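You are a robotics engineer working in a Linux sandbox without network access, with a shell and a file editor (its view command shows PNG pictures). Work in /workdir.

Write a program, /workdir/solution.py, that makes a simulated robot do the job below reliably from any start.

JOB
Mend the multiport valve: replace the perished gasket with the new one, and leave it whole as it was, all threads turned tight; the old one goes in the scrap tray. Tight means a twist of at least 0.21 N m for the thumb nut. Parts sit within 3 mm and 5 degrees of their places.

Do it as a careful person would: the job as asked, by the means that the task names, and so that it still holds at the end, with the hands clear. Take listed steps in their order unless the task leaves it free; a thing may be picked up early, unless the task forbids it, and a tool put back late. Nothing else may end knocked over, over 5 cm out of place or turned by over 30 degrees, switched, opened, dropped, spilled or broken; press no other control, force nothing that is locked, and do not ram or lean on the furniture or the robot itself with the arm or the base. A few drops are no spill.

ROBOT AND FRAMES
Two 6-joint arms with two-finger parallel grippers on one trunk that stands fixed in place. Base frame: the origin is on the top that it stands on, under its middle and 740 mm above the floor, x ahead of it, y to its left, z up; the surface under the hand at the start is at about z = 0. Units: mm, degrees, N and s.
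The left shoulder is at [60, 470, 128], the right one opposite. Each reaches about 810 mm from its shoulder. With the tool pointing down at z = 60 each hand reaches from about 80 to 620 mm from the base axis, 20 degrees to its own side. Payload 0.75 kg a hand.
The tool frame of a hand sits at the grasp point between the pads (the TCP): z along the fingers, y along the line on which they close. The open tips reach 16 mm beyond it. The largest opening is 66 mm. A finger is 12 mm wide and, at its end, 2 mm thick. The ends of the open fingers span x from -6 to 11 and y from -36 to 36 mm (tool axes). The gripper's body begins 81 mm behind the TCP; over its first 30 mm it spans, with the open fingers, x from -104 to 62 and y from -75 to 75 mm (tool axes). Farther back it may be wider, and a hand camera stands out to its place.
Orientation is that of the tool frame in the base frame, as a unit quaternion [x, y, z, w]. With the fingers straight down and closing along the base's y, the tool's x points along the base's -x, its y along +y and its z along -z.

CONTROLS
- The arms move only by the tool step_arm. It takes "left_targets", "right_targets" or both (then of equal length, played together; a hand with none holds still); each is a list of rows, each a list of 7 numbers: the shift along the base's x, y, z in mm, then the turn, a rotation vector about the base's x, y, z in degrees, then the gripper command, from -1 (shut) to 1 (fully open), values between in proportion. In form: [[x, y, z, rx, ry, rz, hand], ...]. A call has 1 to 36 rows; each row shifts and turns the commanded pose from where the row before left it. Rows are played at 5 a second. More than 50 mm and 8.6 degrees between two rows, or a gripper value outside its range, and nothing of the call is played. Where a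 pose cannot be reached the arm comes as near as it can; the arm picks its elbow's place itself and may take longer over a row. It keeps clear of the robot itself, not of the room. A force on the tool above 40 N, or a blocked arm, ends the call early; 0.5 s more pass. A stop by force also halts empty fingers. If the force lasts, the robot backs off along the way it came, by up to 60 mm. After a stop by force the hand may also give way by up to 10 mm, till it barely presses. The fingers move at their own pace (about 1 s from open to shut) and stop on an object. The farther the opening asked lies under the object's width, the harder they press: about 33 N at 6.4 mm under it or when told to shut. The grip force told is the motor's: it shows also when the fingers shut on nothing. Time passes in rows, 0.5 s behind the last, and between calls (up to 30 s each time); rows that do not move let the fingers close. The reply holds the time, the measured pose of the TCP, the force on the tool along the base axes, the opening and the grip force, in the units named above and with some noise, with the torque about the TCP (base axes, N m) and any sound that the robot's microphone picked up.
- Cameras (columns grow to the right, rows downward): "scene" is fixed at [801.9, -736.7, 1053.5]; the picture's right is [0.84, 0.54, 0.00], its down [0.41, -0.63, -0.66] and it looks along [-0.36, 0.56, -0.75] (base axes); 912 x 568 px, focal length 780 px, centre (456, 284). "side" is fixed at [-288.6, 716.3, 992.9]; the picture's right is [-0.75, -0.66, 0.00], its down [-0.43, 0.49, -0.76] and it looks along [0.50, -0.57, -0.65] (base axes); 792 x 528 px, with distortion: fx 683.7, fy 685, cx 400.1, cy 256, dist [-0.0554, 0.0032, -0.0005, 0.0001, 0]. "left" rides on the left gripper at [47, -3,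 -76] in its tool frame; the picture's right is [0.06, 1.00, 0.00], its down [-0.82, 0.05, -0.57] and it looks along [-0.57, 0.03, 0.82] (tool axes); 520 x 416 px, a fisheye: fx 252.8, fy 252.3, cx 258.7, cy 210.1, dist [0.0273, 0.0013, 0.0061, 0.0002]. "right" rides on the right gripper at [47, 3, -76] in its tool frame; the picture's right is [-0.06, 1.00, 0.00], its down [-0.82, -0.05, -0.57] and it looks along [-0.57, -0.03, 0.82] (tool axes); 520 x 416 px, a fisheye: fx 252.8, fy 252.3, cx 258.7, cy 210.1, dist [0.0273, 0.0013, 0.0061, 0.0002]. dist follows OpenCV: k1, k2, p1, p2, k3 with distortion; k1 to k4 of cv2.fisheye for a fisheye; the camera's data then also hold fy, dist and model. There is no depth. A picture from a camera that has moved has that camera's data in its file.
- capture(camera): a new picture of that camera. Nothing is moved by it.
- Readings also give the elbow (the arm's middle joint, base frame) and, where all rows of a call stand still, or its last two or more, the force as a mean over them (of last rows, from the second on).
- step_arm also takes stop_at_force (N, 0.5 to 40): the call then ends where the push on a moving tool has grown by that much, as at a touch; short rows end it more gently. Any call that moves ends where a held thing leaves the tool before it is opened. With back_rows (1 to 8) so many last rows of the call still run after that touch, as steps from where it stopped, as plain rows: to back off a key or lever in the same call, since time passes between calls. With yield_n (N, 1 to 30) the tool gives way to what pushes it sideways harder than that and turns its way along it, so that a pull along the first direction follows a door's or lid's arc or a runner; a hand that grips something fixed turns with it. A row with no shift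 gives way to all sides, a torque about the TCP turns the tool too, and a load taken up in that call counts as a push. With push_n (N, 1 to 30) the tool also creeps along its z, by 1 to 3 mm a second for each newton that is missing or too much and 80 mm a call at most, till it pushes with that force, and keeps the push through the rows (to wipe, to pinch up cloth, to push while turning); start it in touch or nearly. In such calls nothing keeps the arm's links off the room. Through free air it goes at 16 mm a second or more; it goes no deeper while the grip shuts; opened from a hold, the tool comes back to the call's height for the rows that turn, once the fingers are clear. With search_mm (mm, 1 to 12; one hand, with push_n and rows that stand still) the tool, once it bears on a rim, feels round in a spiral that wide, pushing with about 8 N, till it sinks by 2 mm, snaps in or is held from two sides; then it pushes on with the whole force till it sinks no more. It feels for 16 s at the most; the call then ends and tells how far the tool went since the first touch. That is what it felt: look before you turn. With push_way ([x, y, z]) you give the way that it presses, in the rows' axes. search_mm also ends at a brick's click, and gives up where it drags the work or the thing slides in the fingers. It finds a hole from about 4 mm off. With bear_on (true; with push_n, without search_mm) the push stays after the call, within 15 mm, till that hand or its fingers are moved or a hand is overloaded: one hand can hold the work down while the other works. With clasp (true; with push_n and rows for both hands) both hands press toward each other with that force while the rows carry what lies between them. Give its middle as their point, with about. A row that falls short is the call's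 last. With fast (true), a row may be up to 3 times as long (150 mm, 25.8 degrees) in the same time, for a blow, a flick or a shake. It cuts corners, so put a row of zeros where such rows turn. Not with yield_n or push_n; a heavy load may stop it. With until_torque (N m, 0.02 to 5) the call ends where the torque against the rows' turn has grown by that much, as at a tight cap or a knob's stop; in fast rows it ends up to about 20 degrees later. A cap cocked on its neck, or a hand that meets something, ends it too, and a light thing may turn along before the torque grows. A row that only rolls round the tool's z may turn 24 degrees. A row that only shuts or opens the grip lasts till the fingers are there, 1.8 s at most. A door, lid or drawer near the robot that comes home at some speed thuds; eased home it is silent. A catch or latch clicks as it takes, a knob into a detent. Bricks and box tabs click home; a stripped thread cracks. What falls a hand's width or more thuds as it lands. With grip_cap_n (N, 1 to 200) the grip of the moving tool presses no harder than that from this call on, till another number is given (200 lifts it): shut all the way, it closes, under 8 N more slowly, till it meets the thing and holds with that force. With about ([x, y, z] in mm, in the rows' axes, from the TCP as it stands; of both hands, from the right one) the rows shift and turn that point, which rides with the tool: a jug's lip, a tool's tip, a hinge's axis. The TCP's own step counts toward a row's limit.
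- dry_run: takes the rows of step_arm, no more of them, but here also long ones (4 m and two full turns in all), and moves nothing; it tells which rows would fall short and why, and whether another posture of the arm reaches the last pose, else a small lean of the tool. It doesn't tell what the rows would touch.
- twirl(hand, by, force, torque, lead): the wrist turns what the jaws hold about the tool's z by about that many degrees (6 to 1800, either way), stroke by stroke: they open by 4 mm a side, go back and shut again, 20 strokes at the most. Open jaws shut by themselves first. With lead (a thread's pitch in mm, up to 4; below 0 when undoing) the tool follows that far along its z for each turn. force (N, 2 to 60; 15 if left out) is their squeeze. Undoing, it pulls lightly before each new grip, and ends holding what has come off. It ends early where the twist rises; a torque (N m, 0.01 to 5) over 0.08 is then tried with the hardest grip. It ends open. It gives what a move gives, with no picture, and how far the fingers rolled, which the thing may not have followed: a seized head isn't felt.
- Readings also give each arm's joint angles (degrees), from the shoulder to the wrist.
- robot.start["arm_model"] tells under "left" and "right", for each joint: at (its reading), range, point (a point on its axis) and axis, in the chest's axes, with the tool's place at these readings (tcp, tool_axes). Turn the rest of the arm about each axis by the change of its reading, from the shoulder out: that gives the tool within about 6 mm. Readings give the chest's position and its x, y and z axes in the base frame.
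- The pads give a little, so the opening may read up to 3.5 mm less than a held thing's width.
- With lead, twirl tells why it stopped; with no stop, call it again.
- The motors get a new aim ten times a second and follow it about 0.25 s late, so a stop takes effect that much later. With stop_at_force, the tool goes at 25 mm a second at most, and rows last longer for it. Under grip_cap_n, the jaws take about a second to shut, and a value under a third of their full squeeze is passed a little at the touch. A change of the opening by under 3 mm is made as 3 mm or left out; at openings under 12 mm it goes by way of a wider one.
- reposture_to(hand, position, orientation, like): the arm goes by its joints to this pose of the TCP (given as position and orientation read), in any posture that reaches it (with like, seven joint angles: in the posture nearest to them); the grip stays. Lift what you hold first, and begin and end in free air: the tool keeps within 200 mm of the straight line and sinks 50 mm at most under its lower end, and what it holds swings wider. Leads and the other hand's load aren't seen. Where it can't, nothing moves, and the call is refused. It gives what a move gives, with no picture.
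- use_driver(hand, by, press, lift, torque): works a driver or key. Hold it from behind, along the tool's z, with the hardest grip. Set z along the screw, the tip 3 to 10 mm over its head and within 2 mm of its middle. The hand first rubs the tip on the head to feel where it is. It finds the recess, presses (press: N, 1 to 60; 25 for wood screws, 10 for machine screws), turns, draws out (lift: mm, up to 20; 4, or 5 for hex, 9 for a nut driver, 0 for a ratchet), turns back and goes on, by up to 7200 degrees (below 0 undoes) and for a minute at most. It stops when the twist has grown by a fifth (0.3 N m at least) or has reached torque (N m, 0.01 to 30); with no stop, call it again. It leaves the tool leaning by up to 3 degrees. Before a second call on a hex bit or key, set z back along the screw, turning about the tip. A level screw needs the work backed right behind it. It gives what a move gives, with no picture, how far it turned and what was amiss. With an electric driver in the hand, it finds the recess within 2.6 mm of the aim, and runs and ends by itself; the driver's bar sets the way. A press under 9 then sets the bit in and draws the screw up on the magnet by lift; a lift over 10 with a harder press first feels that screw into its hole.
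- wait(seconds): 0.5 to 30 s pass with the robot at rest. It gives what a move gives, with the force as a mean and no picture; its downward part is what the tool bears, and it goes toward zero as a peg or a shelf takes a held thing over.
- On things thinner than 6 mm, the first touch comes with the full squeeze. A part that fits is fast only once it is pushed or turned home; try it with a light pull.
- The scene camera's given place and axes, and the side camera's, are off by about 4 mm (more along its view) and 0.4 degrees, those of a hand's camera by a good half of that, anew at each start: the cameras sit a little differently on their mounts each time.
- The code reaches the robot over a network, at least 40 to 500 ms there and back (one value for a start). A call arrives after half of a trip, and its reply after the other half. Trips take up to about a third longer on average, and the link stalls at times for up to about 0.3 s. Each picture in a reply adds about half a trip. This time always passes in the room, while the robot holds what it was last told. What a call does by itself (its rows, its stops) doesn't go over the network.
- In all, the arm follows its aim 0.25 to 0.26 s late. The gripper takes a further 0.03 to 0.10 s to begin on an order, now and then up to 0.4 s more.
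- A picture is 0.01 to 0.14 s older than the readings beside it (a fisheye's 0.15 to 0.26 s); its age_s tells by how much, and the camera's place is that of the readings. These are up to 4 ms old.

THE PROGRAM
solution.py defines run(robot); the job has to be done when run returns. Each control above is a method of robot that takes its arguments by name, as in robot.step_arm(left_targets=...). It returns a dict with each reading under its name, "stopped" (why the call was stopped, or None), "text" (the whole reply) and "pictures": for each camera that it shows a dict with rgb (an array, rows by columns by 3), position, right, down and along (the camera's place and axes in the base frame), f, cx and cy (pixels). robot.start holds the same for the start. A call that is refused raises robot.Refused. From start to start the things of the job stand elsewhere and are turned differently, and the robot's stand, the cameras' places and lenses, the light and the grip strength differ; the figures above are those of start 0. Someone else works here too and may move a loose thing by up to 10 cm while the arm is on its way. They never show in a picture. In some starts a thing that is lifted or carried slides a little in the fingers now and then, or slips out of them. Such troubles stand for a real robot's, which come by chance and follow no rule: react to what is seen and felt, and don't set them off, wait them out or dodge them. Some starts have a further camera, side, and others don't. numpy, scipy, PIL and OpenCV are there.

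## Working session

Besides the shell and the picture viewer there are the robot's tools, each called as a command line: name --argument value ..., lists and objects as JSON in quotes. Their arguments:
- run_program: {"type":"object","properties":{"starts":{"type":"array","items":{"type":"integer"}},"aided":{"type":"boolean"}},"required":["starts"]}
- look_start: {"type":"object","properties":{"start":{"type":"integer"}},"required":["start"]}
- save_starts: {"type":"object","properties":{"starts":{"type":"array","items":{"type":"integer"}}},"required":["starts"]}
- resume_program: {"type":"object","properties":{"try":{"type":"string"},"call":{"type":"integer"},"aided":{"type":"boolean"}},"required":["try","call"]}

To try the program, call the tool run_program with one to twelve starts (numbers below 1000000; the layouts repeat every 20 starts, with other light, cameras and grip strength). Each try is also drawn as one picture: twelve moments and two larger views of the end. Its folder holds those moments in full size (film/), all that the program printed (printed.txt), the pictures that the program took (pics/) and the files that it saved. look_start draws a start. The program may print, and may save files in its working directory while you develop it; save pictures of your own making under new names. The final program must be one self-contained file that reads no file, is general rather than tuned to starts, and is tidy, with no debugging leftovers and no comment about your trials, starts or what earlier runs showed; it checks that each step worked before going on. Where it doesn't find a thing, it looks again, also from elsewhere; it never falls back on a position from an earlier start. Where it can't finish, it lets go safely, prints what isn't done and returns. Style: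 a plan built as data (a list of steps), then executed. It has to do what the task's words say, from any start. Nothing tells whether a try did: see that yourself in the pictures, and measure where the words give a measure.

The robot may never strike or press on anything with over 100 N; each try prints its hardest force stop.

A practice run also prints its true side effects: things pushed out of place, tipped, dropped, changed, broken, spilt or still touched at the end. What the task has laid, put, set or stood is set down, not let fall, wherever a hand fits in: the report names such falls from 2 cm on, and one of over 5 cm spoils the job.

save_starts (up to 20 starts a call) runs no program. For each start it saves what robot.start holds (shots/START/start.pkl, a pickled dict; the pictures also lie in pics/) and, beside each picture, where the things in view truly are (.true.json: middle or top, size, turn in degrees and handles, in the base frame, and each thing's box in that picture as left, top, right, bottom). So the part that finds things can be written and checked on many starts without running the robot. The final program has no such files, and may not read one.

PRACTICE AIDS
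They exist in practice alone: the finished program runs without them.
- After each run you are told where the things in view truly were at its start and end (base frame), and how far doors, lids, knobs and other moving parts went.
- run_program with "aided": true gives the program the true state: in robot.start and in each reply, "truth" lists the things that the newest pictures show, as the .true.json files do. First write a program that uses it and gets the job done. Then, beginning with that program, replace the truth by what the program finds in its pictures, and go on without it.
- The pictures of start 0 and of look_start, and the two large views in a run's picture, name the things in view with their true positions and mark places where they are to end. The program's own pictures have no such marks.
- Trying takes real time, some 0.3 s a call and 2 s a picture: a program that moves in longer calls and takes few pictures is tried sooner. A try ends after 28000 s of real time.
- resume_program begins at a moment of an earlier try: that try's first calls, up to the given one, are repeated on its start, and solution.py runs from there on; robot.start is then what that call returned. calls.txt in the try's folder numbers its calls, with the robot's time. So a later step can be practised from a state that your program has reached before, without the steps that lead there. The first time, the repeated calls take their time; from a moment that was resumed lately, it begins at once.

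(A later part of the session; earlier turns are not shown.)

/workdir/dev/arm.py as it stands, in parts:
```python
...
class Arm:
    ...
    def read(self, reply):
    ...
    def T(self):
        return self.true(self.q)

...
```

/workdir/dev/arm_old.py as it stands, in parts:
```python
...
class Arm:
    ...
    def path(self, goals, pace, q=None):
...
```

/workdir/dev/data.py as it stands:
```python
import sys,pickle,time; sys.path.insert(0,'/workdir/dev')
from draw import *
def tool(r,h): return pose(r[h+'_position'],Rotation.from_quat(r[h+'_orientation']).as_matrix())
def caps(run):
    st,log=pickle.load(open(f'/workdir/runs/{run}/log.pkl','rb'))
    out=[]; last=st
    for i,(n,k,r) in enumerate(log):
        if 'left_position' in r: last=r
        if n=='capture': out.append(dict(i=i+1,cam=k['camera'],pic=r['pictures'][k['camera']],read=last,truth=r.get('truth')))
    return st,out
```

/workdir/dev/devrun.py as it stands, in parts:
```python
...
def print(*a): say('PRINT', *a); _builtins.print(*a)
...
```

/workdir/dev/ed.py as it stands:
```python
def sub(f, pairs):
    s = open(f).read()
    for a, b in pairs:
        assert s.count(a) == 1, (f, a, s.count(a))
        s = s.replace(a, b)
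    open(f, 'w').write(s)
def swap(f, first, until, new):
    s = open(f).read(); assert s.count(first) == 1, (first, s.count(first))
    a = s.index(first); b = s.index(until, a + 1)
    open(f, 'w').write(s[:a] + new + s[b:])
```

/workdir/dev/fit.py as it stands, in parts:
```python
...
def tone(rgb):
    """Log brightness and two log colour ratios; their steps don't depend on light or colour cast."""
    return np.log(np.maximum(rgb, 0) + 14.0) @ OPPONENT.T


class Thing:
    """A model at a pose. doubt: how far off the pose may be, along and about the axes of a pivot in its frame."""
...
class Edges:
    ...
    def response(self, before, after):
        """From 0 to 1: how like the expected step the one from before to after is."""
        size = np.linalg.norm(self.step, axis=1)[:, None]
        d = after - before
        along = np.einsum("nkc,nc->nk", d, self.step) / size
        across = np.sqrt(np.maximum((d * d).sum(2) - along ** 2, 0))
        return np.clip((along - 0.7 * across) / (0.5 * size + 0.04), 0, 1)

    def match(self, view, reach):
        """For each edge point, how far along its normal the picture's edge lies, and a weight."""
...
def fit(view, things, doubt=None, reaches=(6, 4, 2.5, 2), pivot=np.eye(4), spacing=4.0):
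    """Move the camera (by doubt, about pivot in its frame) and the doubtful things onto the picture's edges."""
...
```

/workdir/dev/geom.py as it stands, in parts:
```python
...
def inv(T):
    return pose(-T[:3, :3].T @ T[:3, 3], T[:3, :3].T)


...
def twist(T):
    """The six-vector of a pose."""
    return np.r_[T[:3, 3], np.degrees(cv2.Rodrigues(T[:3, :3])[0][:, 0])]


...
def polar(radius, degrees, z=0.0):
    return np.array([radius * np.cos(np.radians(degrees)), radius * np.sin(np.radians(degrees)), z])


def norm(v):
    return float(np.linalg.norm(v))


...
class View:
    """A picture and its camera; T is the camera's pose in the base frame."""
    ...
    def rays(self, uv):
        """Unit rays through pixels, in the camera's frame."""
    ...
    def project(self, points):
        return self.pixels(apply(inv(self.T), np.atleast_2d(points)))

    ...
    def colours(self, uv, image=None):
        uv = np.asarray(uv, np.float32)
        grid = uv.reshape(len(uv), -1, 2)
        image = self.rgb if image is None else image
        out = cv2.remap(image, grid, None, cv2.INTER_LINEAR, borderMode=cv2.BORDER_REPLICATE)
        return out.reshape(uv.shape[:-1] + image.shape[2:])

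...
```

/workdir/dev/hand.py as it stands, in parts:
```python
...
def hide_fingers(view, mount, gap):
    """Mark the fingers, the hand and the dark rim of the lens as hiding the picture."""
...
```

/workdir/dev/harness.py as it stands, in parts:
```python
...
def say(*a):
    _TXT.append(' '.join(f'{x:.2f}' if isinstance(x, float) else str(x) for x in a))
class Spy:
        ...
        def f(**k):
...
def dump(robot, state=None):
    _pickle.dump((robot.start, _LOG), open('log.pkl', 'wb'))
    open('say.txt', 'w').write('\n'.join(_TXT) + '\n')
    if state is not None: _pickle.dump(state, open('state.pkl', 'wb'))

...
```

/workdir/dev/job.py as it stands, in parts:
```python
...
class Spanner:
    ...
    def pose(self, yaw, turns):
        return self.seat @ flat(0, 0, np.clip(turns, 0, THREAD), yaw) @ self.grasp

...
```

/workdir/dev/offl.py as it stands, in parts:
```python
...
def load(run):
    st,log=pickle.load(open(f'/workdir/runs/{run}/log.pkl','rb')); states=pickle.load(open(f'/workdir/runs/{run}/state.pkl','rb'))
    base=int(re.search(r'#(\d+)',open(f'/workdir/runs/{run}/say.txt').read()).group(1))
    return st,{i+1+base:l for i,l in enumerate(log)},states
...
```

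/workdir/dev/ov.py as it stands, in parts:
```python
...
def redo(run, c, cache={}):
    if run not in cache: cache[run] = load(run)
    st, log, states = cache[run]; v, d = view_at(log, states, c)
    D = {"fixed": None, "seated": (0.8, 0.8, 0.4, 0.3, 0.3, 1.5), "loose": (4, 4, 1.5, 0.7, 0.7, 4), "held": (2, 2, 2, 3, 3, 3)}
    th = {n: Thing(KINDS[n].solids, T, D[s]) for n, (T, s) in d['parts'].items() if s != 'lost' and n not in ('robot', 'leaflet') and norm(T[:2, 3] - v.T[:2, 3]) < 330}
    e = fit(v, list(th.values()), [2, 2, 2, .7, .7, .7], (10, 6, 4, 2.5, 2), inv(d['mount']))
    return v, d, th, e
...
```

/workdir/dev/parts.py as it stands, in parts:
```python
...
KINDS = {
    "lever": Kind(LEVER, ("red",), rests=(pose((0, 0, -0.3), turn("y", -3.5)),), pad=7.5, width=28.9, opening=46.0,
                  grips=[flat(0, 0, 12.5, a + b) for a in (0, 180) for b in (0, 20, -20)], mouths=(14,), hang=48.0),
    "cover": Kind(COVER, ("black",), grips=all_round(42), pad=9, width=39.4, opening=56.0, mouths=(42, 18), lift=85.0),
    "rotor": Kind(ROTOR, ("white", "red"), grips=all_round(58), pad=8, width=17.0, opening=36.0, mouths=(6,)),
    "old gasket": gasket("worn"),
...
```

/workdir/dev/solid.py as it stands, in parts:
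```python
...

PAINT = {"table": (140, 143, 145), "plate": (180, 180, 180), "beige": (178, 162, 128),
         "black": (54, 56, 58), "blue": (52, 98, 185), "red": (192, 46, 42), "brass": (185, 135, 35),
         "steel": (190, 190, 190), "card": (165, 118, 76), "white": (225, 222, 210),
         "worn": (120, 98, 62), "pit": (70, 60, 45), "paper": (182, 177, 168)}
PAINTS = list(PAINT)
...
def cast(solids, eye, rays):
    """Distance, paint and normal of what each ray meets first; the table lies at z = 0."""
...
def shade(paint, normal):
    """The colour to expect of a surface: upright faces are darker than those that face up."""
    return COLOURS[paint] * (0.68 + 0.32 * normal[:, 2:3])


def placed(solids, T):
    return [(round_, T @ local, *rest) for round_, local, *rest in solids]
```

```bash
cd /workdir/dev; python3 ov.py 3 0.5 035_start22:323,325,333; cat ov.py; cat sim_look.py; cat offl.py | head -60
```

```text
# usage: ov.py cols scale run:call,... : redo the fit of a look and draw matched edges
import sys
from offl import *
from data import mont
def redo(run, c, cache={}):
    if run not in cache: cache[run] = load(run)
    st, log, states = cache[run]; v, d = view_at(log, states, c)
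    D = {"fixed": None, "seated": (0.8, 0.8, 0.4, 0.3, 0.3, 1.5), "loose": (4, 4, 1.5, 0.7, 0.7, 4), "held": (2, 2, 2, 3, 3, 3)}
    th = {n: Thing(KINDS[n].solids, T, D[s]) for n, (T, s) in d['parts'].items() if s != 'lost' and n not in ('robot', 'leaflet') and norm(T[:2, 3] - v.T[:2, 3]) < 330}
    e = fit(v, list(th.values()), [2, 2, 2, .7, .7, .7], (10, 6, 4, 2.5, 2), inv(d['mount']))
    return v, d, th, e
def draw(v, e, s=2):
    im = cv2.resize(np.ascontiguousarray(v.rgb[:, :, ::-1]).astype(np.uint8), None, fx=s, fy=s, interpolation=cv2.INTER_CUBIC)
    if e is not None:
        ok = (np.abs(e.miss) < 1) & (e.weight > 0.15)
        for p, o in zip(v.project(e.points), ok): cv2.circle(im, tuple(int(x) for x in (p + .5) * s), 1, (0, 255, 0) if o else (0, 0, 255), -1)
    return im
if __name__ == '__main__':
    ims, lab = [], []
    for a in sys.argv[3:]:
        run, calls = a.split(':')
        for c in calls.split(','):
            v, d, th, e = redo(run, int(c)); ims.append(draw(v, e)); lab.append(f'{run}:{c}')
            print(c, ' '.join(f'{n}:{t.seen}/{t.support:.2f}' for n, t in th.items() if t.seen))
    mont(ims, '/workdir/pics/v.png', int(sys.argv[1]), float(sys.argv[2]), lab)
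from offl import *
import job, time
from job import *
LOG=[]
job.say=lambda *a: LOG.append(' '.join(f'{x:.2f}' if isinstance(x,float) else str(x) for x in a))
for n in ('note_view','note_look','note_spot','note_arm','note_sink','note_swing'): setattr(job,n,lambda *a: None)
class Fake(Arm):
    T=None
    def learn(s,*a): pass
    def view(s): return s._v
_C={}
def setup(run,c,step=None):
    if run not in _C: _C.clear(); _C[run]=load(run)
    st,log,states=_C[run]; v,d=view_at(log,states,c)
    S=states[max(k for k in states if isinstance(k,int) and states[k]['call']<c)]
    m=Mechanic.__new__(Mechanic); m.arms=[]
    for ad in S['arms']:
        a=Fake.__new__(Fake); a.__dict__.update(ad); a.load=None; a.limits[4,0]=CROOK; m.arms.append(a)
    m.room=Room(m.arms); m.parts=m.room.parts; m.body=m.parts['body']
    m.room.floor.bare,m.room.floor.paper=(x.astype(np.float32) for x in S['floor'])
    for n,(T,s) in d['parts'].items(): m.parts[n].T,m.parts[n].state=T.copy(),s
    a=next(a for a in m.arms if a.side==d['side']); a.T,a.mount,a.gap,a._v=d['T'],d['mount'],d['gap'],v
    if d['load']: a.load=m.parts[d['load']]; a.hold=inv(a.T)@a.load.T; a.grasp=inv(a.hold)
    m.busy=a
    return m,a
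if __name__=='__main__':
    for arg in sys.argv[1:]:
        run,cs=arg.split(':')
        for c in cs.split(','):
            m,a=setup(run,int(c)); LOG.clear(); t=time.time(); seen=m.look(a)
            print(run,c,a.load and a.load.name,'seen',a.load in seen,a.load and f'swing {a.swing:.0f} tilt {tilt_of(a.load.T):.0f}',f'{time.time()-t:.1f}s',LOG)
            if a.load and abs(a.swing)>14:
                t=time.time(); poses=m.room.draw(a); print('   draw',[(T[:3,3].round(0).tolist(),round(180-tilt_of(T))) for T in poses[::-6][::-1]],f'{time.time()-t:.1f}s')
from t22 import *
from room import *
import re
np.set_printoptions(suppress=True, precision=1, linewidth=200)
def load(run):
    st,log=pickle.load(open(f'/workdir/runs/{run}/log.pkl','rb')); states=pickle.load(open(f'/workdir/runs/{run}/state.pkl','rb'))
    base=int(re.search(r'#(\d+)',open(f'/workdir/runs/{run}/say.txt').read()).group(1))
    return st,{i+1+base:l for i,l in enumerate(log)},states
def view_at(log,states,c):
    d=states['views'][c]; v=View(log[c][2]['pictures'][d['side']]); v.T=d['T']@d['mount']; hide_fingers(v,d['mount'],d['gap']); return v,d
def old_views(run):
    st,log,states=load(run); S=states[1]; arms={}
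    for ad in S['arms']:
        a=Arm.__new__(Arm); a.__dict__.update(ad); arms[a.side]=a
    out={}
    for c,(n,k,r) in log.items():
        if 'left_position' in r:
            for a in arms.values(): a.read(r)
        elif k['camera'] in arms:
            a=arms[k['camera']]; v=View(r['pictures'][a.side]); v.T=a.T@a.mount; hide_fingers(v,a.mount,a.gap); out[c]=v
    return out,STraceback (most recent call last):
  File "/workdir/dev/ov.py", line 23, in <module>
    v, d, th, e = redo(run, int(c)); ims.append(draw(v, e)); lab.append(f'{run}:{c}')
                  ~~~~^^^^^^^^^^^^^
  File "/workdir/dev/ov.py", line 7, in redo
    st, log, states = cache[run]; v, d = view_at(log, states, c)
                                         ~~~~~~~^^^^^^^^^^^^^^^^
  File "/workdir/dev/offl.py", line 10, in view_at
    d=states['views'][c]; v=View(log[c][2]['pictures'][d['side']]); v.T=d['T']@d['mount']; hide_fingers(v,d['mount'],d['gap']); return v,d
                                 ~~~~~~~~~~~~~~~~~~~~~^^^^^^^^^^^
KeyError: 'right'
```

View /workdir/pics/v.png

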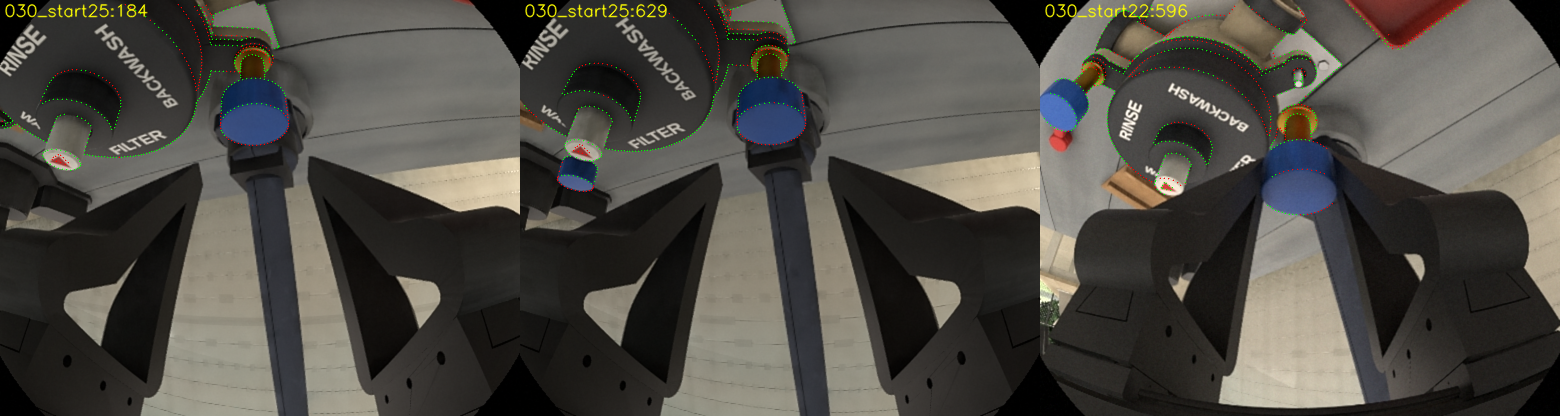

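```bash
cd /workdir/dev; cat harness.py devrun.py; head -30 ../runs/035_start22/say.txt | cut -c1-220; python3 -c "
from offl import *
st,log,states=load('035_start22')
print(sorted(states['views'])[:40])
print([(c,l[0]) for c,l in list(log.items())[:40]])
"
```

```text
# DEV harness
import pickle as _pickle, builtins as _builtins, traceback as _tb
np.set_printoptions(suppress=True, precision=1, linewidth=200)
_LOG, _TXT = [], []
def say(*a):
    _TXT.append(' '.join(f'{x:.2f}' if isinstance(x, float) else str(x) for x in a))
class Spy:
    def __init__(s, robot):
        s.__dict__.update(r=robot, start=robot.start, Refused=robot.Refused, n=0, truth=robot.start.get('truth'), time=robot.start.get('time_s', 0))
    def __getattr__(s, name):
        def f(**k):
            try:
                r = getattr(s.r, name)(**k)
            except s.r.Refused as e:
                say('REFUSED', name, e); raise
            s.n += 1
            if r.get('truth') is not None: s.truth = r['truth']
            s.time = r.get('time_s', s.time)
            _LOG.append((name, k, r))
            if name not in ('capture', 'dry_run'):
                extra = [l for l in r['text'].split('\n') if l.split(':')[0] not in _KEYS and 'allow' not in l and 'mean force' not in l and not l.startswith('truth')]
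                if extra or r['stopped']: say(f'  #{s.n} t={s.time}', name, extra, 'STOPPED ' + str(r['stopped']) if r['stopped'] else '')
            return r
        return f
_KEYS = {'time_s', 'chest position', 'chest axes'} | {h + '_' + k for h in ('left', 'right') for k in ('position', 'orientation', 'force', 'torque', 'finger_gap', 'finger_force', 'joint angles', 'elbow')}
def dump(robot, state=None):
    _pickle.dump((robot.start, _LOG), open('log.pkl', 'wb'))
    open('say.txt', 'w').write('\n'.join(_TXT) + '\n')
    if state is not None: _pickle.dump(state, open('state.pkl', 'wb'))

import signal as _signal
class _Watchdog(BaseException): pass
def _bark(*a):
    _signal.alarm(20); raise _Watchdog('watchdog')
def watchdog(seconds):
    try:
        _signal.signal(_signal.SIGALRM, _bark); _signal.alarm(seconds)
    except ValueError:
        import threading, os
        t = threading.Timer(seconds, lambda: os._exit(3)); t.daemon = True; t.start()


# DEV runner
import time as _time, copy as _copy
TRUE = {'lever': ('selector lever', (-26, 0, 10)), 'cover': ('valve cover', (18, 0, 25)), 'rotor': ('valve rotor', (0, 0, 33)),
        'old gasket': ('perished gasket', (0, 0, 4)), 'new gasket': ('new gasket', (0, 0, 4)), 'tray': ('scrap tray', (0, 0, 16)),
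        'leaflet': ('leaflet', (0, 0, 133)), **{n: ('thumb nut', (0, 0, 23)) for n in NUTS}}
_ROBOT = None
def truth_of(part, T=None):
    if not _ROBOT.truth or part.name not in TRUE: return ''
    name, off = TRUE[part.name]; T = part.T if T is None else T; c = apply(T, off)
    ts = sorted((t for t in _ROBOT.truth if t['name'] == name), key=lambda t: norm(np.array(t['centre']) - c))
    if not ts: return 'unseen'
    t = ts[0]; return f"true {[int(x) for x in t['centre']]} y{wrap(t['yaw'] + 90):.0f} t{t['tilt']} err {c - np.array(t['centre'])}"
def _n(): return f'#{_ROBOT.n + BASE} t={_ROBOT.time:.0f}'
_VIEWS = {}
def note_view(job, arm):
    _VIEWS[_ROBOT.n + BASE] = dict(side=arm.side, T=arm.T, mount=arm.mount, gap=arm.gap, load=arm.load.name if arm.load else None, parts={n: (p.T.copy(), p.state) for n, p in job.parts.items()})
def note_look(job, arm, things, shift, before, target):
    say(_n(), 'look', arm.side, 'arm', twist(inv(before) @ arm.T), ' '.join(f'{p.name}:{t.seen}/{t.support:.2f}' for p, t in things.items() if t.seen or p in (target, arm.load)))
    for p in (target, arm.load):
        if p in things: say('      ', p.name, 'moved', twist(inv(p.T) @ shift @ things[p].T), 'at', (shift @ things[p].T)[:3, 3], f'y{yaw_of(things[p].T):.0f} t{tilt_of(things[p].T):.1f}', truth_of(p, shift @ things[p].T))
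def note_spot(job, part, thing):
    say(_n(), 'spot', part.name, *((thing.T[:3, 3], f'y{yaw_of(thing.T):.0f} t{tilt_of(thing.T):.0f}', thing.seen, thing.support, thing.score, truth_of(part, thing.T)) if thing else ('none',)))
def note_arm(job, arm, what, part):
    say(_n(), what, part.name, arm.side, 'T', arm.T[:3, 3], f'head {heading(arm.T):.0f} lean {180 - tilt_of(arm.T):.0f}', 'q', arm.q.round(0), 'gap', arm.gap)
def note_sink(job, arm, goal, height):
    d = arm.T @ arm.hold
    say(_n(), f'   sink {height:.1f}', d[:3, 3] - goal[:3, 3], 'F', arm.reply[arm.side + '_force'])
def note_swing(sp, shut, stopped):
    a = sp.arm
    say(_n(), f'   swing {"shut" if shut else "open"} yaw {sp.yaw:.0f} turns {sp.nut.turns:.2f} tq {-a.wrist_torque:.2f}', 'off', gap_between(a.T @ pose((0, 0, 6.5)), sp.pose(sp.yaw, sp.nut.turns) @ pose((0, 0, 6.5))), 'gap', a.gap, 'F', a.reply[a.side + '_force'], 'STOP' if stopped else '')
def _freeze(m):
    d = dict(busy=m.busy.side if m.busy else None, floor=(m.room.floor.bare.astype(np.float16), m.room.floor.paper.astype(np.float16)),
             parts={n: {k: v for k, v in p.__dict__.items() if k != 'kind'} for n, p in m.parts.items()},
             arms=[{k: (v.name if k == 'load' and v else v) for k, v in a.__dict__.items() if k not in ('robot', 'reply')} for a in m.arms])
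    return _copy.deepcopy(d)
def _thaw(robot, d):
    m = Mechanic.__new__(Mechanic); m.robot = robot; m.arms = []
    for ad in d['arms']:
        a = Arm.__new__(Arm); a.__dict__.update(ad); a.robot = robot; m.arms.append(a)
        if 'left_position' in robot.start: a.read(robot.start)
    m.room = Room(m.arms); m.parts = m.room.parts; m.body = m.parts['body']
    m.room.floor.bare, m.room.floor.paper = (x.astype(np.float32) for x in d['floor'])
    for n, pd in d['parts'].items(): m.parts[n].__dict__.update(pd)
    for a in m.arms: a.load = m.parts[a.load] if a.load else None
    m.busy = next((a for a in m.arms if a.side == d['busy']), None)
    return m
def print(*a): say('PRINT', *a); _builtins.print(*a)
BASE = 0
def run(robot):
    global _ROBOT, BASE
    watchdog(LIMIT); robot = _ROBOT = Spy(robot); states, first, t0 = {}, 0, _time.time()
    try:
        if RESUME:
            states = _pickle.load(open(f'/workdir/runs/{RESUME[0]}/state.pkl', 'rb')); first = RESUME[1]
            BASE = states[first]['call']; m = _thaw(robot, states[first]); states = {k: v for k, v in states.items() if isinstance(k, int) and k <= first}
            if PATCH:
                BASE = PATCH[0]; d = _pickle.load(open(f'/workdir/runs/{RESUME[0]}/state.pkl', 'rb'))['views'][PATCH[1]]
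                for n, (T, s) in d['parts'].items(): m.parts[n].T, m.parts[n].state = T, s
                a = m.busy = next(a for a in m.arms if a.side == d['side'])
                a.load = m.parts[d['load']]; a.hold = inv(d['T']) @ a.load.T; a.grasp = inv(a.hold); a.opening = a.told = 0.0; a.lag = np.zeros(6)
                m.recover()
        else: m = Mechanic(robot)
        for k in range(first, min(LAST + 1, len(PLAN))):
            states[k] = dict(_freeze(m), call=robot.n + BASE); step = PLAN[k]
            say(f'==== step {k} {step[0].__name__} {step[1:]} {_n()} real {_time.time() - t0:.0f} cpu {_time.process_time():.0f}')
            if not m.attempt(*step):
                m.give_up(); print('Not done from step', k); break
            if k == 0: say('V', m.body.T[:3, 3], yaw_of(m.body.T), 'leaflet', m.parts['leaflet'].state, m.room.floor.score, yaw_of(m.parts['leaflet'].T), truth_of(m.parts['leaflet']), [a.error for a in m.arms])
        else:
            states[k + 1] = dict(_freeze(m), call=robot.n + BASE); print('reached the end', _n(), f'real {_time.time() - t0:.0f}')
    except BaseException:
        say(_tb.format_exc()); _builtins.print('CRASH')
    finally:
        _signal.alarm(0); states['end'] = dict(_freeze(m), call=robot.n + BASE); states['views'] = _VIEWS; dump(robot, states)
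wide old gasket 0.13 30/0.20 46/0.31 63/0.19 93/0.25 401/0.77 402/0.77 400/0.77 401/0.77 401/0.77 111/0.21 22/0.05 4/0.05 80/0.21 76/0.21 65/0.19
#305 t=819 look right arm [-0.4  0.6 -0.5  0.1  0.1  0. ] old gasket:402/0.77 nut 1:8/1.00 tray:21/0.28 body:71/0.85
       old gasket moved [  7.4   0.6 -17.    0.1 -32.6  -0. ] at [ 140.4 -185.9  118.8] y60 t31.9 true [129, -189, 124] y60 t32 err [10.4  1.2 -1.8]
#308 t=829    sink 13.8 [-0.1 -0.5 12.4] F [4.4, 3.3, 1.5]
#309 t=830    sink 11.6 [ 2.6  0.9 10.6] F [0.4, 0.0, 1.4]
#310 t=831    sink 9.5 [ 0.6 -0.4  8.7] F [6.6, 6.2, -1.0]
#311 t=832    sink 7.3 [-0.6 -0.9  4.9] F [-2.5, -3.3, 0.8]
#312 t=833    sink 5.1 [-0.7 -1.   4.2] F [-4.5, -4.9, -0.6]
#313 t=834    sink 2.9 [ 0.3 -1.2  1.9] F [0.4, 0.0, 2.8]
#314 t=835    sink 0.7 [ 0.1 -1.2  0.6] F [3.2, 3.0, 1.6]
#315 t=836    sink -1.5 [ 0.4  0.1 -1.9] F [0.8, 0.4, 3.1]
#316 t=837    sink -3.6 [ 0.8  0.3 -3. ] F [1.8, 1.3, 6.7]
#317 t=838    sink -5.8 [ 1.6  0.1 -4.6] F [2.8, 1.4, 6.8]
#318 t=839    sink -8.0 [ 2.6  0.4 -6.5] F [2.1, 1.3, 7.5]
wide old gasket 0.41 245/0.40
#323 t=848 look right arm [0. 0. 0. 0. 0. 0.] old gasket:250/0.41 nut 3:82/0.85
       old gasket moved [ 2.  -0.2 -3.1 -0.3  0.1  0.6] at [ 314.2 -187.1   -1.8] y-0 t0.4 true [304, -188, 4] y0 t0 err [10.2  0.9 -1.8]
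==== step 10 scrap ('old gasket',) #323 t=848 real 31 cpu 6
#325 t=852 look right arm [-0.1  0.1 -0.3 -0.  -0.  -0. ] nut 3:24/0.85 tray:61/0.69 body:437/0.89
#325 t=852 spot old gasket none
#327 t=856 look right arm [-0.   0.1 -0.1 -0.  -0.  -0. ] nut 1:41/0.94 nut 2:29/0.90 nut 3:29/0.99 body:150/0.86
#327 t=856 spot old gasket none
#329 t=859 look right arm [-0.1  0.  -0.1  0.  -0.  -0. ] nut 1:33/0.86 nut 2:31/0.93 nut 3:32/0.85 tray:58/0.86 body:330/0.84
#329 t=859 spot old gasket none
#331 t=862 look right arm [-0.   0.1  0.1  0.  -0.  -0. ] nut 3:33/0.88 tray:77/0.66 body:76/0.88
#331 t=862 spot old gasket [ 314.8 -187.1   -0.6] y0 t0 83 0.53 0.41 true [304, -188, 4] y0 t0 err [10.8  0.9 -0.6]
wide old gasket 0.31 91/0.32
#333 t=866 look right arm [0. 0. 0. 0. 0. 0.] old gasket:92/0.31 tray:20/0.07 body:21/0.43
       old gasket moved [ 0.3  0.8 -0.6  0.3  0.2  0.1] at [ 315.  -186.3   -1.1] y0 t0.2 true [304, -188, 4] y0 t0 err [11.1  1.7 -1.1]
gone? tray 82.84 0.07
[305, 323, 325, 327, 329, 331, 333, 335, 337, 339, 341, 343, 345, 347, 349, 351, 353, 355, 357, 359, 361, 363, 365, 367, 369, 371, 373, 378, 380, 382, 384, 386, 388, 390, 392, 394, 396, 398, 400, 402]
[(306, 'step_arm'), (307, 'step_arm'), (308, 'capture'), (309, 'step_arm'), (310, 'step_arm'), (311, 'step_arm'), (312, 'step_arm'), (313, 'step_arm'), (314, 'step_arm'), (315, 'step_arm'), (316, 'step_arm'), (317, 'step_arm'), (318, 'step_arm'), (319, 'step_arm'), (320, 'step_arm'), (321, 'step_arm'), (322, 'step_arm'), (323, 'step_arm'), (324, 'step_arm'), (325, 'step_arm'), (326, 'capture'), (327, 'step_arm'), (328, 'capture'), (329, 'step_arm'), (330, 'capture'), (331, 'step_arm'), (332, 'capture'), (333, 'step_arm'), (334, 'capture'), (335, 'step_arm'), (336, 'capture'), (337, 'step_arm'), (338, 'capture'),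 (339, 'step_arm'), (340, 'capture'), (341, 'step_arm'), (342, 'capture'), (343, 'step_arm'), (344, 'capture'), (345, 'step_arm')]
```

```bash
cd /workdir/dev; python3 - <<'E'
from ed import *
sub('offl.py',[("    return st,{i+1+base", "    if states.get('views'):\n        keys=sorted(states['views']); caps={i+1 for i,l in enumerate(log) if l[0]=='capture'}\n        base=next(b for b in [base,*range(0,1200)] if all(k-b in caps for k in keys))\n    return st,{i+1+base")])
E
python3 ov.py 3 0.5 035_start22:323,325,333
```

```text
323 old gasket:253/0.41 nut 3:80/0.84
325 nut 3:25/0.89 tray:65/0.74 body:437/0.89
333 old gasket:93/0.32 tray:19/0.06 body:21/0.43
```

View /workdir/pics/v.png

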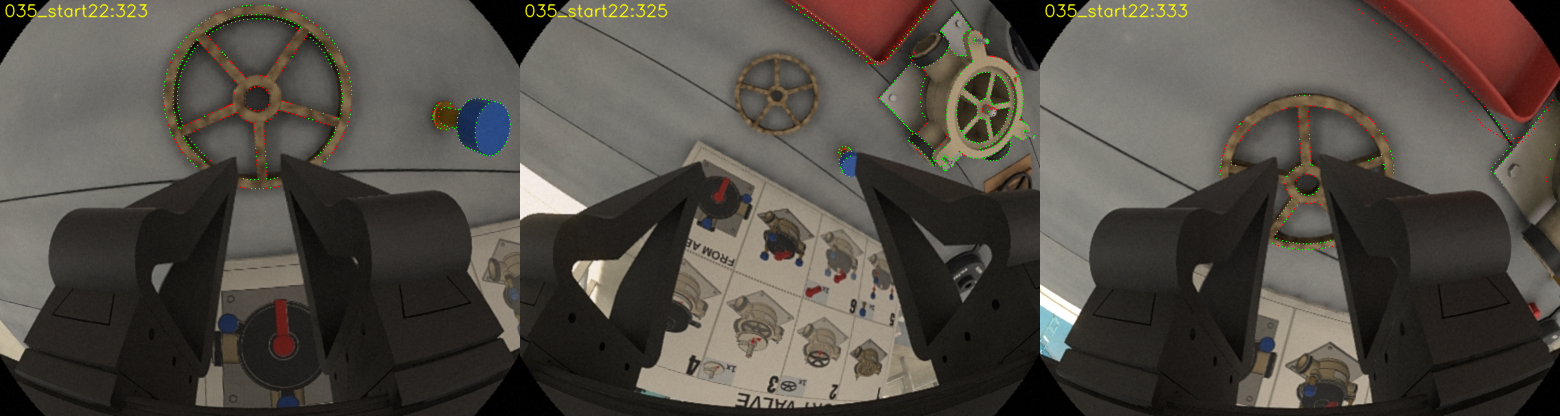

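```bash
cd /workdir/dev; cat > t38.py <<'E'
# observed against expected colour steps on a part's edges
import sys, collections
from ov import *
def steps(run,c,name,acc):
    v,d,th,e=redo(run,c)
    if name not in th or e is None: return
    k=list(th).index(name); m=e.owner==k
    if m.sum()<30: return
    world=[s for t in th.values() for s in placed(t.solids,t.T)]
    uv=v.project(e.points[m]); n=e.normal[m]; eye=v.T[:3,3]
    out=[]
    for s in (-2.2,2.2):
        p=uv+s*n; _,paint,f=cast(world,eye,v.rays(p)@v.T[:3,:3].T); out.append((paint,f[:,2]>0.5,tone(v.colours(p)),tone(shade(paint,f))))
    for i in range(len(uv)):
        a,b=[(PAINTS[o[0][i]]+('^' if o[1][i] else '|'),o[2][i],o[3][i]) for o in out]
        if a[0]>b[0]: a,b=b,a
        acc[a[0],b[0]].append(np.r_[b[1]-a[1],b[2]-a[2]])
def report(acc):
    np.set_printoptions(precision=2)
    for k,v in sorted(acc.items(),key=lambda kv:-len(kv[1]))[:10]:
        v=np.array(v); print(k,len(v),'obs',np.median(v[:,:3],0),'sd',v[:,:3].std(0),'exp',np.median(v[:,3:],0))
if __name__=='__main__':
    acc=collections.defaultdict(list)
    for c in (323,333,331): steps('035_start22',c,'old gasket',acc)
    print('on table'); report(acc)
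    for name in ('old gasket','new gasket'):
      for st in ('seated','held'):
        acc=collections.defaultdict(list)
        for run in ('030_start14','030_start16','030_start25'):
            s,log,states=load(run); redo.__defaults__[0].clear()
            cs=[c for c,d in states['views'].items() if d['parts'][name][1] in ((st,) if st=='held' else ('seated','loose')) and d['parts']['cover'][1]=='loose' and d['parts']['rotor'][1]=='loose' and norm((d['parts'][name][0]-d['T'])[:3,3])<130 and norm((d['parts'][name][0]-d['parts']['body'][0])[:2,3])<30]
            for c in cs: steps(run,c,name,acc)
        print(name,st); report(acc)
E
python3 t38.py
```

```text
on table
('table^', 'worn^') 488 obs [ 0.18  0.33 -0.05] sd [0.22 0.04 0.01] exp [-0.41  0.54 -0.1 ]
('worn^', 'worn|') 162 obs [-0.81  0.02 -0.  ] sd [0.23 0.07 0.02] exp [-0.32 -0.03  0.01]
('table^', 'worn|') 66 obs [-0.44  0.38 -0.05] sd [0.12 0.04 0.02] exp [-0.73  0.51 -0.09]
old gasket seated
('worn^', 'worn|') 345 obs [-0.7   0.06 -0.01] sd [0.26 0.05 0.02] exp [-0.32 -0.03  0.01]
('beige^', 'worn^') 275 obs [-0.42  0.13 -0.01] sd [0.38 0.04 0.02] exp [-0.48  0.24 -0.04]
('pit^', 'worn^') 147 obs [ 0.5   0.12 -0.02] sd [0.15 0.04 0.01] exp [ 0.38  0.19 -0.05]
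('pit|', 'worn^') 82 obs [ 0.41  0.09 -0.  ] sd [0.18 0.04 0.02] exp [ 0.67  0.22 -0.06]
('beige^', 'worn|') 67 obs [-0.58  0.23 -0.03] sd [0.18 0.05 0.02] exp [-0.8   0.21 -0.03]
('beige|', 'worn|') 28 obs [-0.52  0.24 -0.04] sd [0.22 0.06 0.02] exp [-0.45  0.22 -0.03]
('steel^', 'worn^') 11 obs [-0.29  0.27 -0.02] sd [0.14 0.02 0.02] exp [-0.67  0.51 -0.1 ]
('pit^', 'worn|') 2 obs [-0.49  0.2  -0.03] sd [0.09 0.06 0.01] exp [ 0.06  0.16 -0.05]
old gasket held
('worn^', 'worn|') 525 obs [-0.44  0.05 -0.01] sd [0.26 0.06 0.02] exp [-0.32 -0.03  0.01]
('beige^', 'worn|') 410 obs [-0.85  0.19 -0.03] sd [0.25 0.04 0.02] exp [-0.8   0.21 -0.03]
('beige^', 'worn^') 358 obs [-0.33  0.15 -0.02] sd [0.25 0.03 0.01] exp [-0.48  0.24 -0.04]
('table^', 'worn^') 225 obs [-0.23  0.3  -0.03] sd [0.2  0.04 0.01] exp [-0.41  0.54 -0.1 ]
('pit^', 'worn^') 146 obs [ 0.5   0.08 -0.01] sd [0.16 0.04 0.02] exp [ 0.38  0.19 -0.05]
('pit|', 'worn^') 76 obs [0.48 0.05 0.  ] sd [0.21 0.04 0.01] exp [ 0.67  0.22 -0.06]
('black^', 'worn^') 23 obs [ 0.53  0.33 -0.04] sd [0.19 0.05 0.01] exp [ 0.46  0.56 -0.1 ]
('beige|', 'worn^') 21 obs [0.  0.1 0. ] sd [0.2  0.03 0.02] exp [-0.13  0.25 -0.04]
('plate^', 'worn^') 20 obs [-0.45  0.29 -0.04] sd [0.12 0.04 0.01] exp [-0.62  0.51 -0.1 ]
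('table^', 'worn|') 18 obs [-0.77  0.29 -0.03] sd [0.12 0.03 0.01] exp [-0.73  0.51 -0.09]
new gasket seated
('beige^', 'black^') 483 obs [-0.84 -0.11  0.02] sd [0.54 0.08 0.02] exp [-0.88 -0.32  0.06]
('black^', 'black|') 223 obs [-0.26  0.13 -0.02] sd [0.37 0.05 0.02] exp [-0.3  0.   0. ]
('black^', 'pit^') 70 obs [-0.01  0.19 -0.02] sd [0.11 0.06 0.02] exp [ 0.02  0.37 -0.05]
('black^', 'pit|') 50 obs [-0.16  0.23 -0.03] sd [0.2  0.07 0.02] exp [-0.27  0.34 -0.04]
('beige|', 'black|') 43 obs [-0.81 -0.03  0.01] sd [0.22 0.03 0.02] exp [-0.83 -0.31  0.06]
('black|', 'pit|') 22 obs [-0.04  0.08 -0.02] sd [0.2  0.02 0.01] exp [ 0.03  0.34 -0.04]
('black^', 'steel|') 14 obs [-0.29  0.01 -0.01] sd [0.29 0.03 0.02] exp [0.72 0.05 0.  ]
('beige^', 'black|') 13 obs [-0.11 -0.04  0.01] sd [0.23 0.11 0.02] exp [-1.17 -0.32  0.06]
('beige^', 'white^') 11 obs [ 0.16 -0.15  0.02] sd [0.2  0.07 0.05] exp [ 0.32 -0.21  0.04]
('black|', 'pit^') 3 obs [0.32 0.08 0.01] sd [0.03 0.01 0.02] exp [ 0.32  0.36 -0.05]
new gasket held
('beige^', 'black^') 1833 obs [-0.77 -0.16  0.02] sd [0.39 0.08 0.02] exp [-0.88 -0.32  0.06]
('black^', 'black|') 961 obs [-0.33  0.11 -0.02] sd [0.39 0.06 0.02] exp [-0.3  0.   0. ]
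('beige^', 'black|') 618 obs [-0.53 -0.04  0.01] sd [0.44 0.06 0.02] exp [-1.18 -0.32  0.06]
('black^', 'pit^') 486 obs [-0.03  0.21 -0.03] sd [0.21 0.07 0.02] exp [ 0.02  0.37 -0.05]
('black^', 'table^') 184 obs [ 0.68 -0.   -0.  ] sd [0.16 0.03 0.01] exp [ 0.81  0.02 -0.  ]
('black^', 'pit|') 184 obs [-0.07  0.23 -0.04] sd [0.29 0.09 0.03] exp [-0.27  0.34 -0.04]
('beige|', 'black|') 88 obs [-0.54 -0.04  0.01] sd [0.28 0.06 0.02] exp [-0.83 -0.31  0.06]
('beige|', 'black^') 38 obs [-0.48 -0.23  0.04] sd [0.32 0.05 0.02] exp [-0.53 -0.31  0.06]
('black|', 'table^') 32 obs [ 1.05 -0.05  0.  ] sd [0.16 0.02 0.02] exp [ 1.1   0.02 -0.  ]
('black^', 'plate^') 25 obs [1.08 0.01 0.  ] sd [0.25 0.02 0.01] exp [1.02 0.05 0.  ]
```

```bash
cd /workdir/dev; cat > t39.py <<'E'
# supports of targets and loads over many looks, and of the same parts when displaced
import sys, collections, pickle, os
import solid, fit as F
from offl import *
import room
D = {"fixed": None, "seated": (0.8, 0.8, 0.4, 0.3, 0.3, 1.5), "loose": (4, 4, 1.5, 0.7, 0.7, 4), "astray": (4,)*6, "held": (2, 2, 2, 3, 3, 3)}
def cases():
    if os.path.exists('/tmp/cases.pkl'): return pickle.load(open('/tmp/cases.pkl','rb'))
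    out=[]
    for run in ['030_start%d'%s for s in (14,16,18,25,20,21,23)]+['035_start22']:
        if not os.path.exists(f'/workdir/runs/{run}'): continue
        st,log,states=load(run); txt=open(f'/workdir/runs/{run}/say.txt').read().split('\n')
        for i,l in enumerate(txt[:-1]):
            m=re.match(r'#(\d+) t=\d+ look',l); n=re.match(r'\s+(.*) moved',txt[i+1])
            if m and n and int(m.group(1)) in states['views']:
                c=int(m.group(1)); name=n.group(1)
                if 'gasket' in name or c%3==0:
                    d=states['views'][c]; out.append((run,c,name,log[c][2]['pictures'][d['side']],d))
    pickle.dump(out,open('/tmp/cases.pkl','wb')); return out
def one(case,shift=None):
    run,c,name,pic,d=case
    v=View(pic); v.T=d['T']@d['mount']; hide_fingers(v,d['mount'],d['gap'])
    th={n:Thing(KINDS[n].solids,T,D[s]) for n,(T,s) in d['parts'].items() if s!='lost' and n!='leaflet' and norm(T[:2,3]-v.T[:2,3])<330}
    if shift is not None: th[name].T=pose(shift)@th[name].T
    e=fit(v,list(th.values()),[2,2,2,.7,.7,.7],(10,6,4,2.5,2),inv(d['mount']))
    return th[name].support,th[name].seen,inv(v.T)@th[name].T,(th['body'].support,th['body'].seen) if 'body' in th else (0,0)
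def job_(case):
    a=one(case); b=one(case,polar(22,case[1]*77.0)); return a,b[0] if norm((b[2]-a[2])[:3,3])>6 else 0
if __name__=='__main__':
    from multiprocessing import Pool
    cs=cases(); res=Pool(2).map(job_,cs); pickle.dump(res,open(f'/tmp/res_{sys.argv[1]}.pkl','wb'))
    ref=pickle.load(open('/tmp/res_base.pkl','rb')); acc=collections.defaultdict(list)
    for case,(a,b),(r,_) in zip(cs,res,ref):
        n=case[2].rstrip(' 123'); acc[n+' '+case[4]['parts'][case[2]][1]].append((a[0],b,norm((a[2]-r[2])[:3,3])))
        if a[3][1]>60: acc['body'].append((a[3][0],0,0))
    np.set_printoptions(precision=2)
    for k,v in sorted(acc.items()):
        v=np.array(v); print(f'{k:20s} n={len(v):3d} support',np.percentile(v[:,0],[0,10,50]),'wrong',np.percentile(v[:,1],[50,90,100]),'moved',np.percentile(v[:,2],[50,100]))
E
ls ../runs | grep 030; export OMP_NUM_THREADS=1; time python3 t39.py base
```

```text
030_start1
030_start10
030_start12
030_start14
030_start16
030_start17
030_start18
030_start19
030_start22
030_start25
030_start26
030_start9
body                 n= 88 support [0.33 0.65 0.78] wrong [0. 0. 0.] moved [0. 0.]
cover held           n= 12 support [0.84 0.85 0.88] wrong [0.1  0.12 0.15] moved [0. 0.]
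cover loose          n=  2 support [0.88 0.89 0.91] wrong [0.1  0.12 0.12] moved [0. 0.]
cover seated         n=  1 support [0.88 0.88 0.88] wrong [0.06 0.06 0.06] moved [0. 0.]
lever held           n=  7 support [0.72 0.8  0.86] wrong [0.02 0.34 0.4 ] moved [0. 0.]
lever loose          n=  1 support [0.82 0.82 0.82] wrong [0. 0. 0.] moved [0. 0.]
lever seated         n=  2 support [0.9  0.9  0.91] wrong [0.05 0.05 0.05] moved [0. 0.]
new gasket held      n= 23 support [0.38 0.53 0.64] wrong [0.07 0.09 0.11] moved [0. 0.]
new gasket loose     n=  8 support [0.46 0.51 0.73] wrong [0.05 0.08 0.09] moved [0. 0.]
nut held             n= 21 support [0.72 0.74 0.82] wrong [0.01 0.07 0.11] moved [0. 0.]
nut loose            n= 18 support [0.72 0.77 0.91] wrong [0.01 0.04 0.1 ] moved [0. 0.]
nut seated           n= 11 support [0.78 0.85 0.92] wrong [0.   0.04 0.05] moved [0. 0.]
old gasket held      n=  9 support [0.15 0.56 0.74] wrong [0.05 0.11 0.12] moved [0. 0.]
old gasket loose     n= 30 support [0.27 0.31 0.33] wrong [0.05 0.07 0.08] moved [0. 0.]
old gasket seated    n=  4 support [0.57 0.59 0.7 ] wrong [0.08 0.11 0.11] moved [0. 0.]
rotor held           n=  5 support [0.81 0.81 0.85] wrong [0.05 0.06 0.06] moved [0. 0.]
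rotor loose          n=  3 support [0.77 0.78 0.82] wrong [0.07 0.07 0.08] moved [0. 0.]
rotor seated         n=  2 support [0.94 0.94 0.97] wrong [0.07 0.07 0.07] moved [0. 0.]
tray loose           n=  1 support [0.78 0.78 0.78] wrong [0.1 0.1 0.1] moved [0. 0.]
real	1m11.771s
user	2m12.423s
sys	0m1.007s
```

```bash
cd /workdir/dev; export OMP_NUM_THREADS=1; cp solid.py solid_v3.py; cp fit.py fit_v3.py; python3 - <<'E'
from ed import *
sub('solid.py',[('"beige": (178, 162, 128)','"beige": (178, 165, 138)'),('"worn": (120, 98, 62), "pit": (70, 60, 45)','"worn": (136, 116, 84), "pit": (68, 61, 50)')])
E
python3 t39.py a | grep -E "body|gasket"
python3 - <<'E'
from ed import *
sub('fit.py',[('''        size = np.linalg.norm(self.step, axis=1)[:, None]
        d = after - before
        along = np.einsum("nkc,nc->nk", d, self.step) / size
''','''        weights = np.ones_like(self.step)
        weights[:, 0] = np.hypot(1, np.linalg.norm(self.step[:, 1:], axis=1) / 0.25).clip(1, 2) ** -1
        step, d = self.step * weights, (after - before) * weights[:, None]
        size = np.linalg.norm(step, axis=1)[:, None]
        along = np.einsum("nkc,nc->nk", d, step) / size
'''),('''        """From 0 to 1: how like the expected step the one from before to after is."""''','''        """From 0 to 1: how like the expected step the one from before to after is.

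        Shadows change brightness, so that counts less where there is a change of hue to go by.
        """''')])
E
python3 t39.py b
```

```text
body                 n= 88 support [0.43 0.68 0.8 ] wrong [0. 0. 0.] moved [0. 0.]
new gasket held      n= 23 support [0.39 0.53 0.66] wrong [0.08 0.1  0.12] moved [0.02 0.56]
new gasket loose     n=  8 support [0.45 0.52 0.73] wrong [0.06 0.09 0.1 ] moved [0.   0.04]
old gasket held      n=  9 support [0.12 0.53 0.71] wrong [0.06 0.09 0.12] moved [0.05 0.38]
old gasket loose     n= 30 support [0.4  0.43 0.44] wrong [0.05 0.08 0.09] moved [0.08 0.54]
old gasket seated    n=  4 support [0.59 0.62 0.76] wrong [0.08 0.1  0.11] moved [0.11 0.59]
body                 n= 87 support [0.39 0.66 0.8 ] wrong [0. 0. 0.] moved [0. 0.]
cover held           n= 12 support [0.84 0.84 0.88] wrong [0.11 0.13 0.15] moved [0.   0.01]
cover loose          n=  2 support [0.89 0.9  0.92] wrong [0.1  0.11 0.11] moved [0.01 0.01]
cover seated         n=  1 support [0.88 0.88 0.88] wrong [0.06 0.06 0.06] moved [0.01 0.01]
lever held           n=  7 support [0.77 0.8  0.87] wrong [0.02 0.32 0.4 ] moved [0.04 0.35]
lever loose          n=  1 support [0.82 0.82 0.82] wrong [0. 0. 0.] moved [0.04 0.04]
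lever seated         n=  2 support [0.9  0.9  0.92] wrong [0.05 0.05 0.05] moved [0.01 0.01]
new gasket held      n= 23 support [0.43 0.47 0.66] wrong [0.08 0.1  0.12] moved [0.02 3.91]
new gasket loose     n=  8 support [0.46 0.52 0.79] wrong [0.06 0.09 0.09] moved [0.04 0.1 ]
nut held             n= 21 support [0.76 0.77 0.83] wrong [0.01 0.09 0.11] moved [0.03 2.14]
nut loose            n= 18 support [0.77 0.8  0.91] wrong [0.02 0.05 0.08] moved [0.03 0.19]
nut seated           n= 11 support [0.8  0.83 0.92] wrong [0.   0.04 0.06] moved [0.01 0.03]
old gasket held      n=  9 support [0.2  0.59 0.74] wrong [0.06 0.1  0.1 ] moved [0.04 0.51]
old gasket loose     n= 30 support [0.74 0.76 0.8 ] wrong [0.06 0.09 0.12] moved [0.17 0.63]
old gasket seated    n=  4 support [0.59 0.62 0.76] wrong [0.08 0.1  0.1 ] moved [0.11 0.59]
rotor held           n=  5 support [0.8  0.8  0.85] wrong [0.05 0.06 0.06] moved [0.   0.02]
rotor loose          n=  3 support [0.77 0.78 0.81] wrong [0.07 0.07 0.07] moved [0.01 0.01]
rotor seated         n=  2 support [0.94 0.94 0.97] wrong [0.07 0.07 0.07] moved [0.01 0.01]
tray loose           n=  1 support [0.76 0.76 0.76] wrong [0.11 0.11 0.11] moved [0.02 0.02]
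```

```bash
cd /workdir/dev; export OMP_NUM_THREADS=1; python3 - <<'E'
from t39 import *
cs=cases(); A=pickle.load(open('/tmp/res_base.pkl','rb')); B=pickle.load(open('/tmp/res_b.pkl','rb'))
for c,(a,_),(b,_) in zip(cs,A,B):
    if norm((a[2]-b[2])[:3,3])>0.6 or (c[2]=='new gasket' and min(a[0],b[0])<0.55): print(c[0],c[1],c[2],c[4]['parts'][c[2]][1],f'{a[0]:.2f} {b[0]:.2f}',a[1],b[1],twist(inv(a[2])@b[2]), a[3],b[3])
E
```

```text
030_start14 327 new gasket held 0.50 0.54 107 116 [ 0.  -0.1  0.1  0.4  0.6  0.2] (np.float64(0.8828867924963899), 391) (np.float64(0.9096801290902142), 390)
030_start14 337 new gasket held 0.38 0.43 79 94 [-1.  -2.2  1.7  4.8 -2.4 -0.2] (np.float64(0.7312619037901845), 377) (np.float64(0.8364097302709164), 367)
030_start14 353 new gasket held 0.59 0.53 117 122 [ 0.2 -0.3  0.4  1.2  1.   0.6] (np.float64(0.8310815520723689), 381) (np.float64(0.8252671678535355), 372)
030_start14 367 new gasket loose 0.46 0.46 133 133 [ 0.  0. -0. -0.  0. -0.] (np.float64(0.6549365028126153), 383) (np.float64(0.6559581159078187), 389)
030_start14 585 nut 3 held 0.83 0.79 51 53 [-0.7 -0.1 -0.  -0.3  1.1 -0. ] (0, 0) (0, 0)
030_start16 317 new gasket held 0.53 0.43 95 94 [-0.1  0.   3.9 -3.   7.5  0.4] (np.float64(0.7817911985798278), 374) (np.float64(0.8454884858968101), 384)
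030_start16 333 new gasket loose 0.54 0.55 130 132 [ 0. -0. -0. -0. -0.  0.] (np.float64(0.7354403377173654), 409) (np.float64(0.7420913105049196), 417)
030_start18 320 new gasket held 0.54 0.46 113 107 [ 0.2 -0.6  0.1  1.2  1.5  0.7] (np.float64(0.8625330262471171), 403) (np.float64(0.880167917292758), 401)
030_start25 507 nut 2 held 0.81 0.81 29 31 [-2.  -0.2  0.6 -0.3  2.5  0.1] (np.float64(0.6967464965086897), 45) (np.float64(0.68200877432581), 43)
035_start22 406 old gasket loose 0.27 0.81 84 166 [ 0.3  0.2 -0.5  0.  -0.3 -0.1] (np.float64(0.39638924372510637), 20) (np.float64(0.554228985038494), 22)
```

```bash
cd /workdir/dev; python3 ov.py 2 0.75 030_start14:337,367 030_start16:317 030_start18:320; grep -A1 -E "^#(317|320|337) t=[0-9]* look" ../runs/030_start1{4,6,8}/say.txt | cut -c1-230
```

```text
337 new gasket:94/0.43 nut 2:56/0.91 tray:16/1.00 body:367/0.84
367 new gasket:133/0.46 nut 2:60/0.91 tray:19/0.92 body:389/0.66
317 new gasket:94/0.43 nut 1:45/0.99 nut 2:31/0.79 body:384/0.85
320 lever:66/0.97 new gasket:107/0.46 nut 1:7/0.85 nut 3:21/0.83 body:401/0.88
../runs/030_start14/say.txt:#337 t=887 look left arm [-0.2 -0.1 -0.2  0.1 -0.  -0. ] new gasket:72/0.40 nut 2:58/0.92 tray:16/1.00 body:373/0.74
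../runs/030_start14/say.txt-       new gasket moved [ 0.7  2.3 -1.8 -5.8  1.8  0. ] at [240.2 -50.1  78.4] y72 t6.2 true [240, -51, 86] y0 t0 err [-0.2  1.2 -3.7]
--
../runs/030_start16/say.txt:#317 t=867 look left arm [-0.   0.2  0.2 -0.  -0.  -0. ] new gasket:100/0.50 nut 1:43/0.99 nut 2:33/0.80 body:374/0.80
../runs/030_start16/say.txt-       new gasket moved [-1.6  0.5 -0.1 -0.5 -0.6 -1. ] at [243.7 -49.4  78.1] y-1 t1.1 true [240, -49, 84] y1 t1 err [ 3.7 -0.3 -1.9]
--
../runs/030_start18/say.txt:#320 t=840 look left arm [ 0.1  0.1  0.6  0.  -0.   0.1] lever:64/0.95 new gasket:94/0.44 nut 1:7/0.85 nut 3:21/0.83 body:391/0.87
../runs/030_start18/say.txt-       new gasket moved [-0.1  0.7 -0.7 -0.3  0.1 -0.6] at [289.7  -0.6  84.4] y72 t0.1 true [290, 2, 90] y71 t1 err [-0.3 -2.7 -1.6]
```

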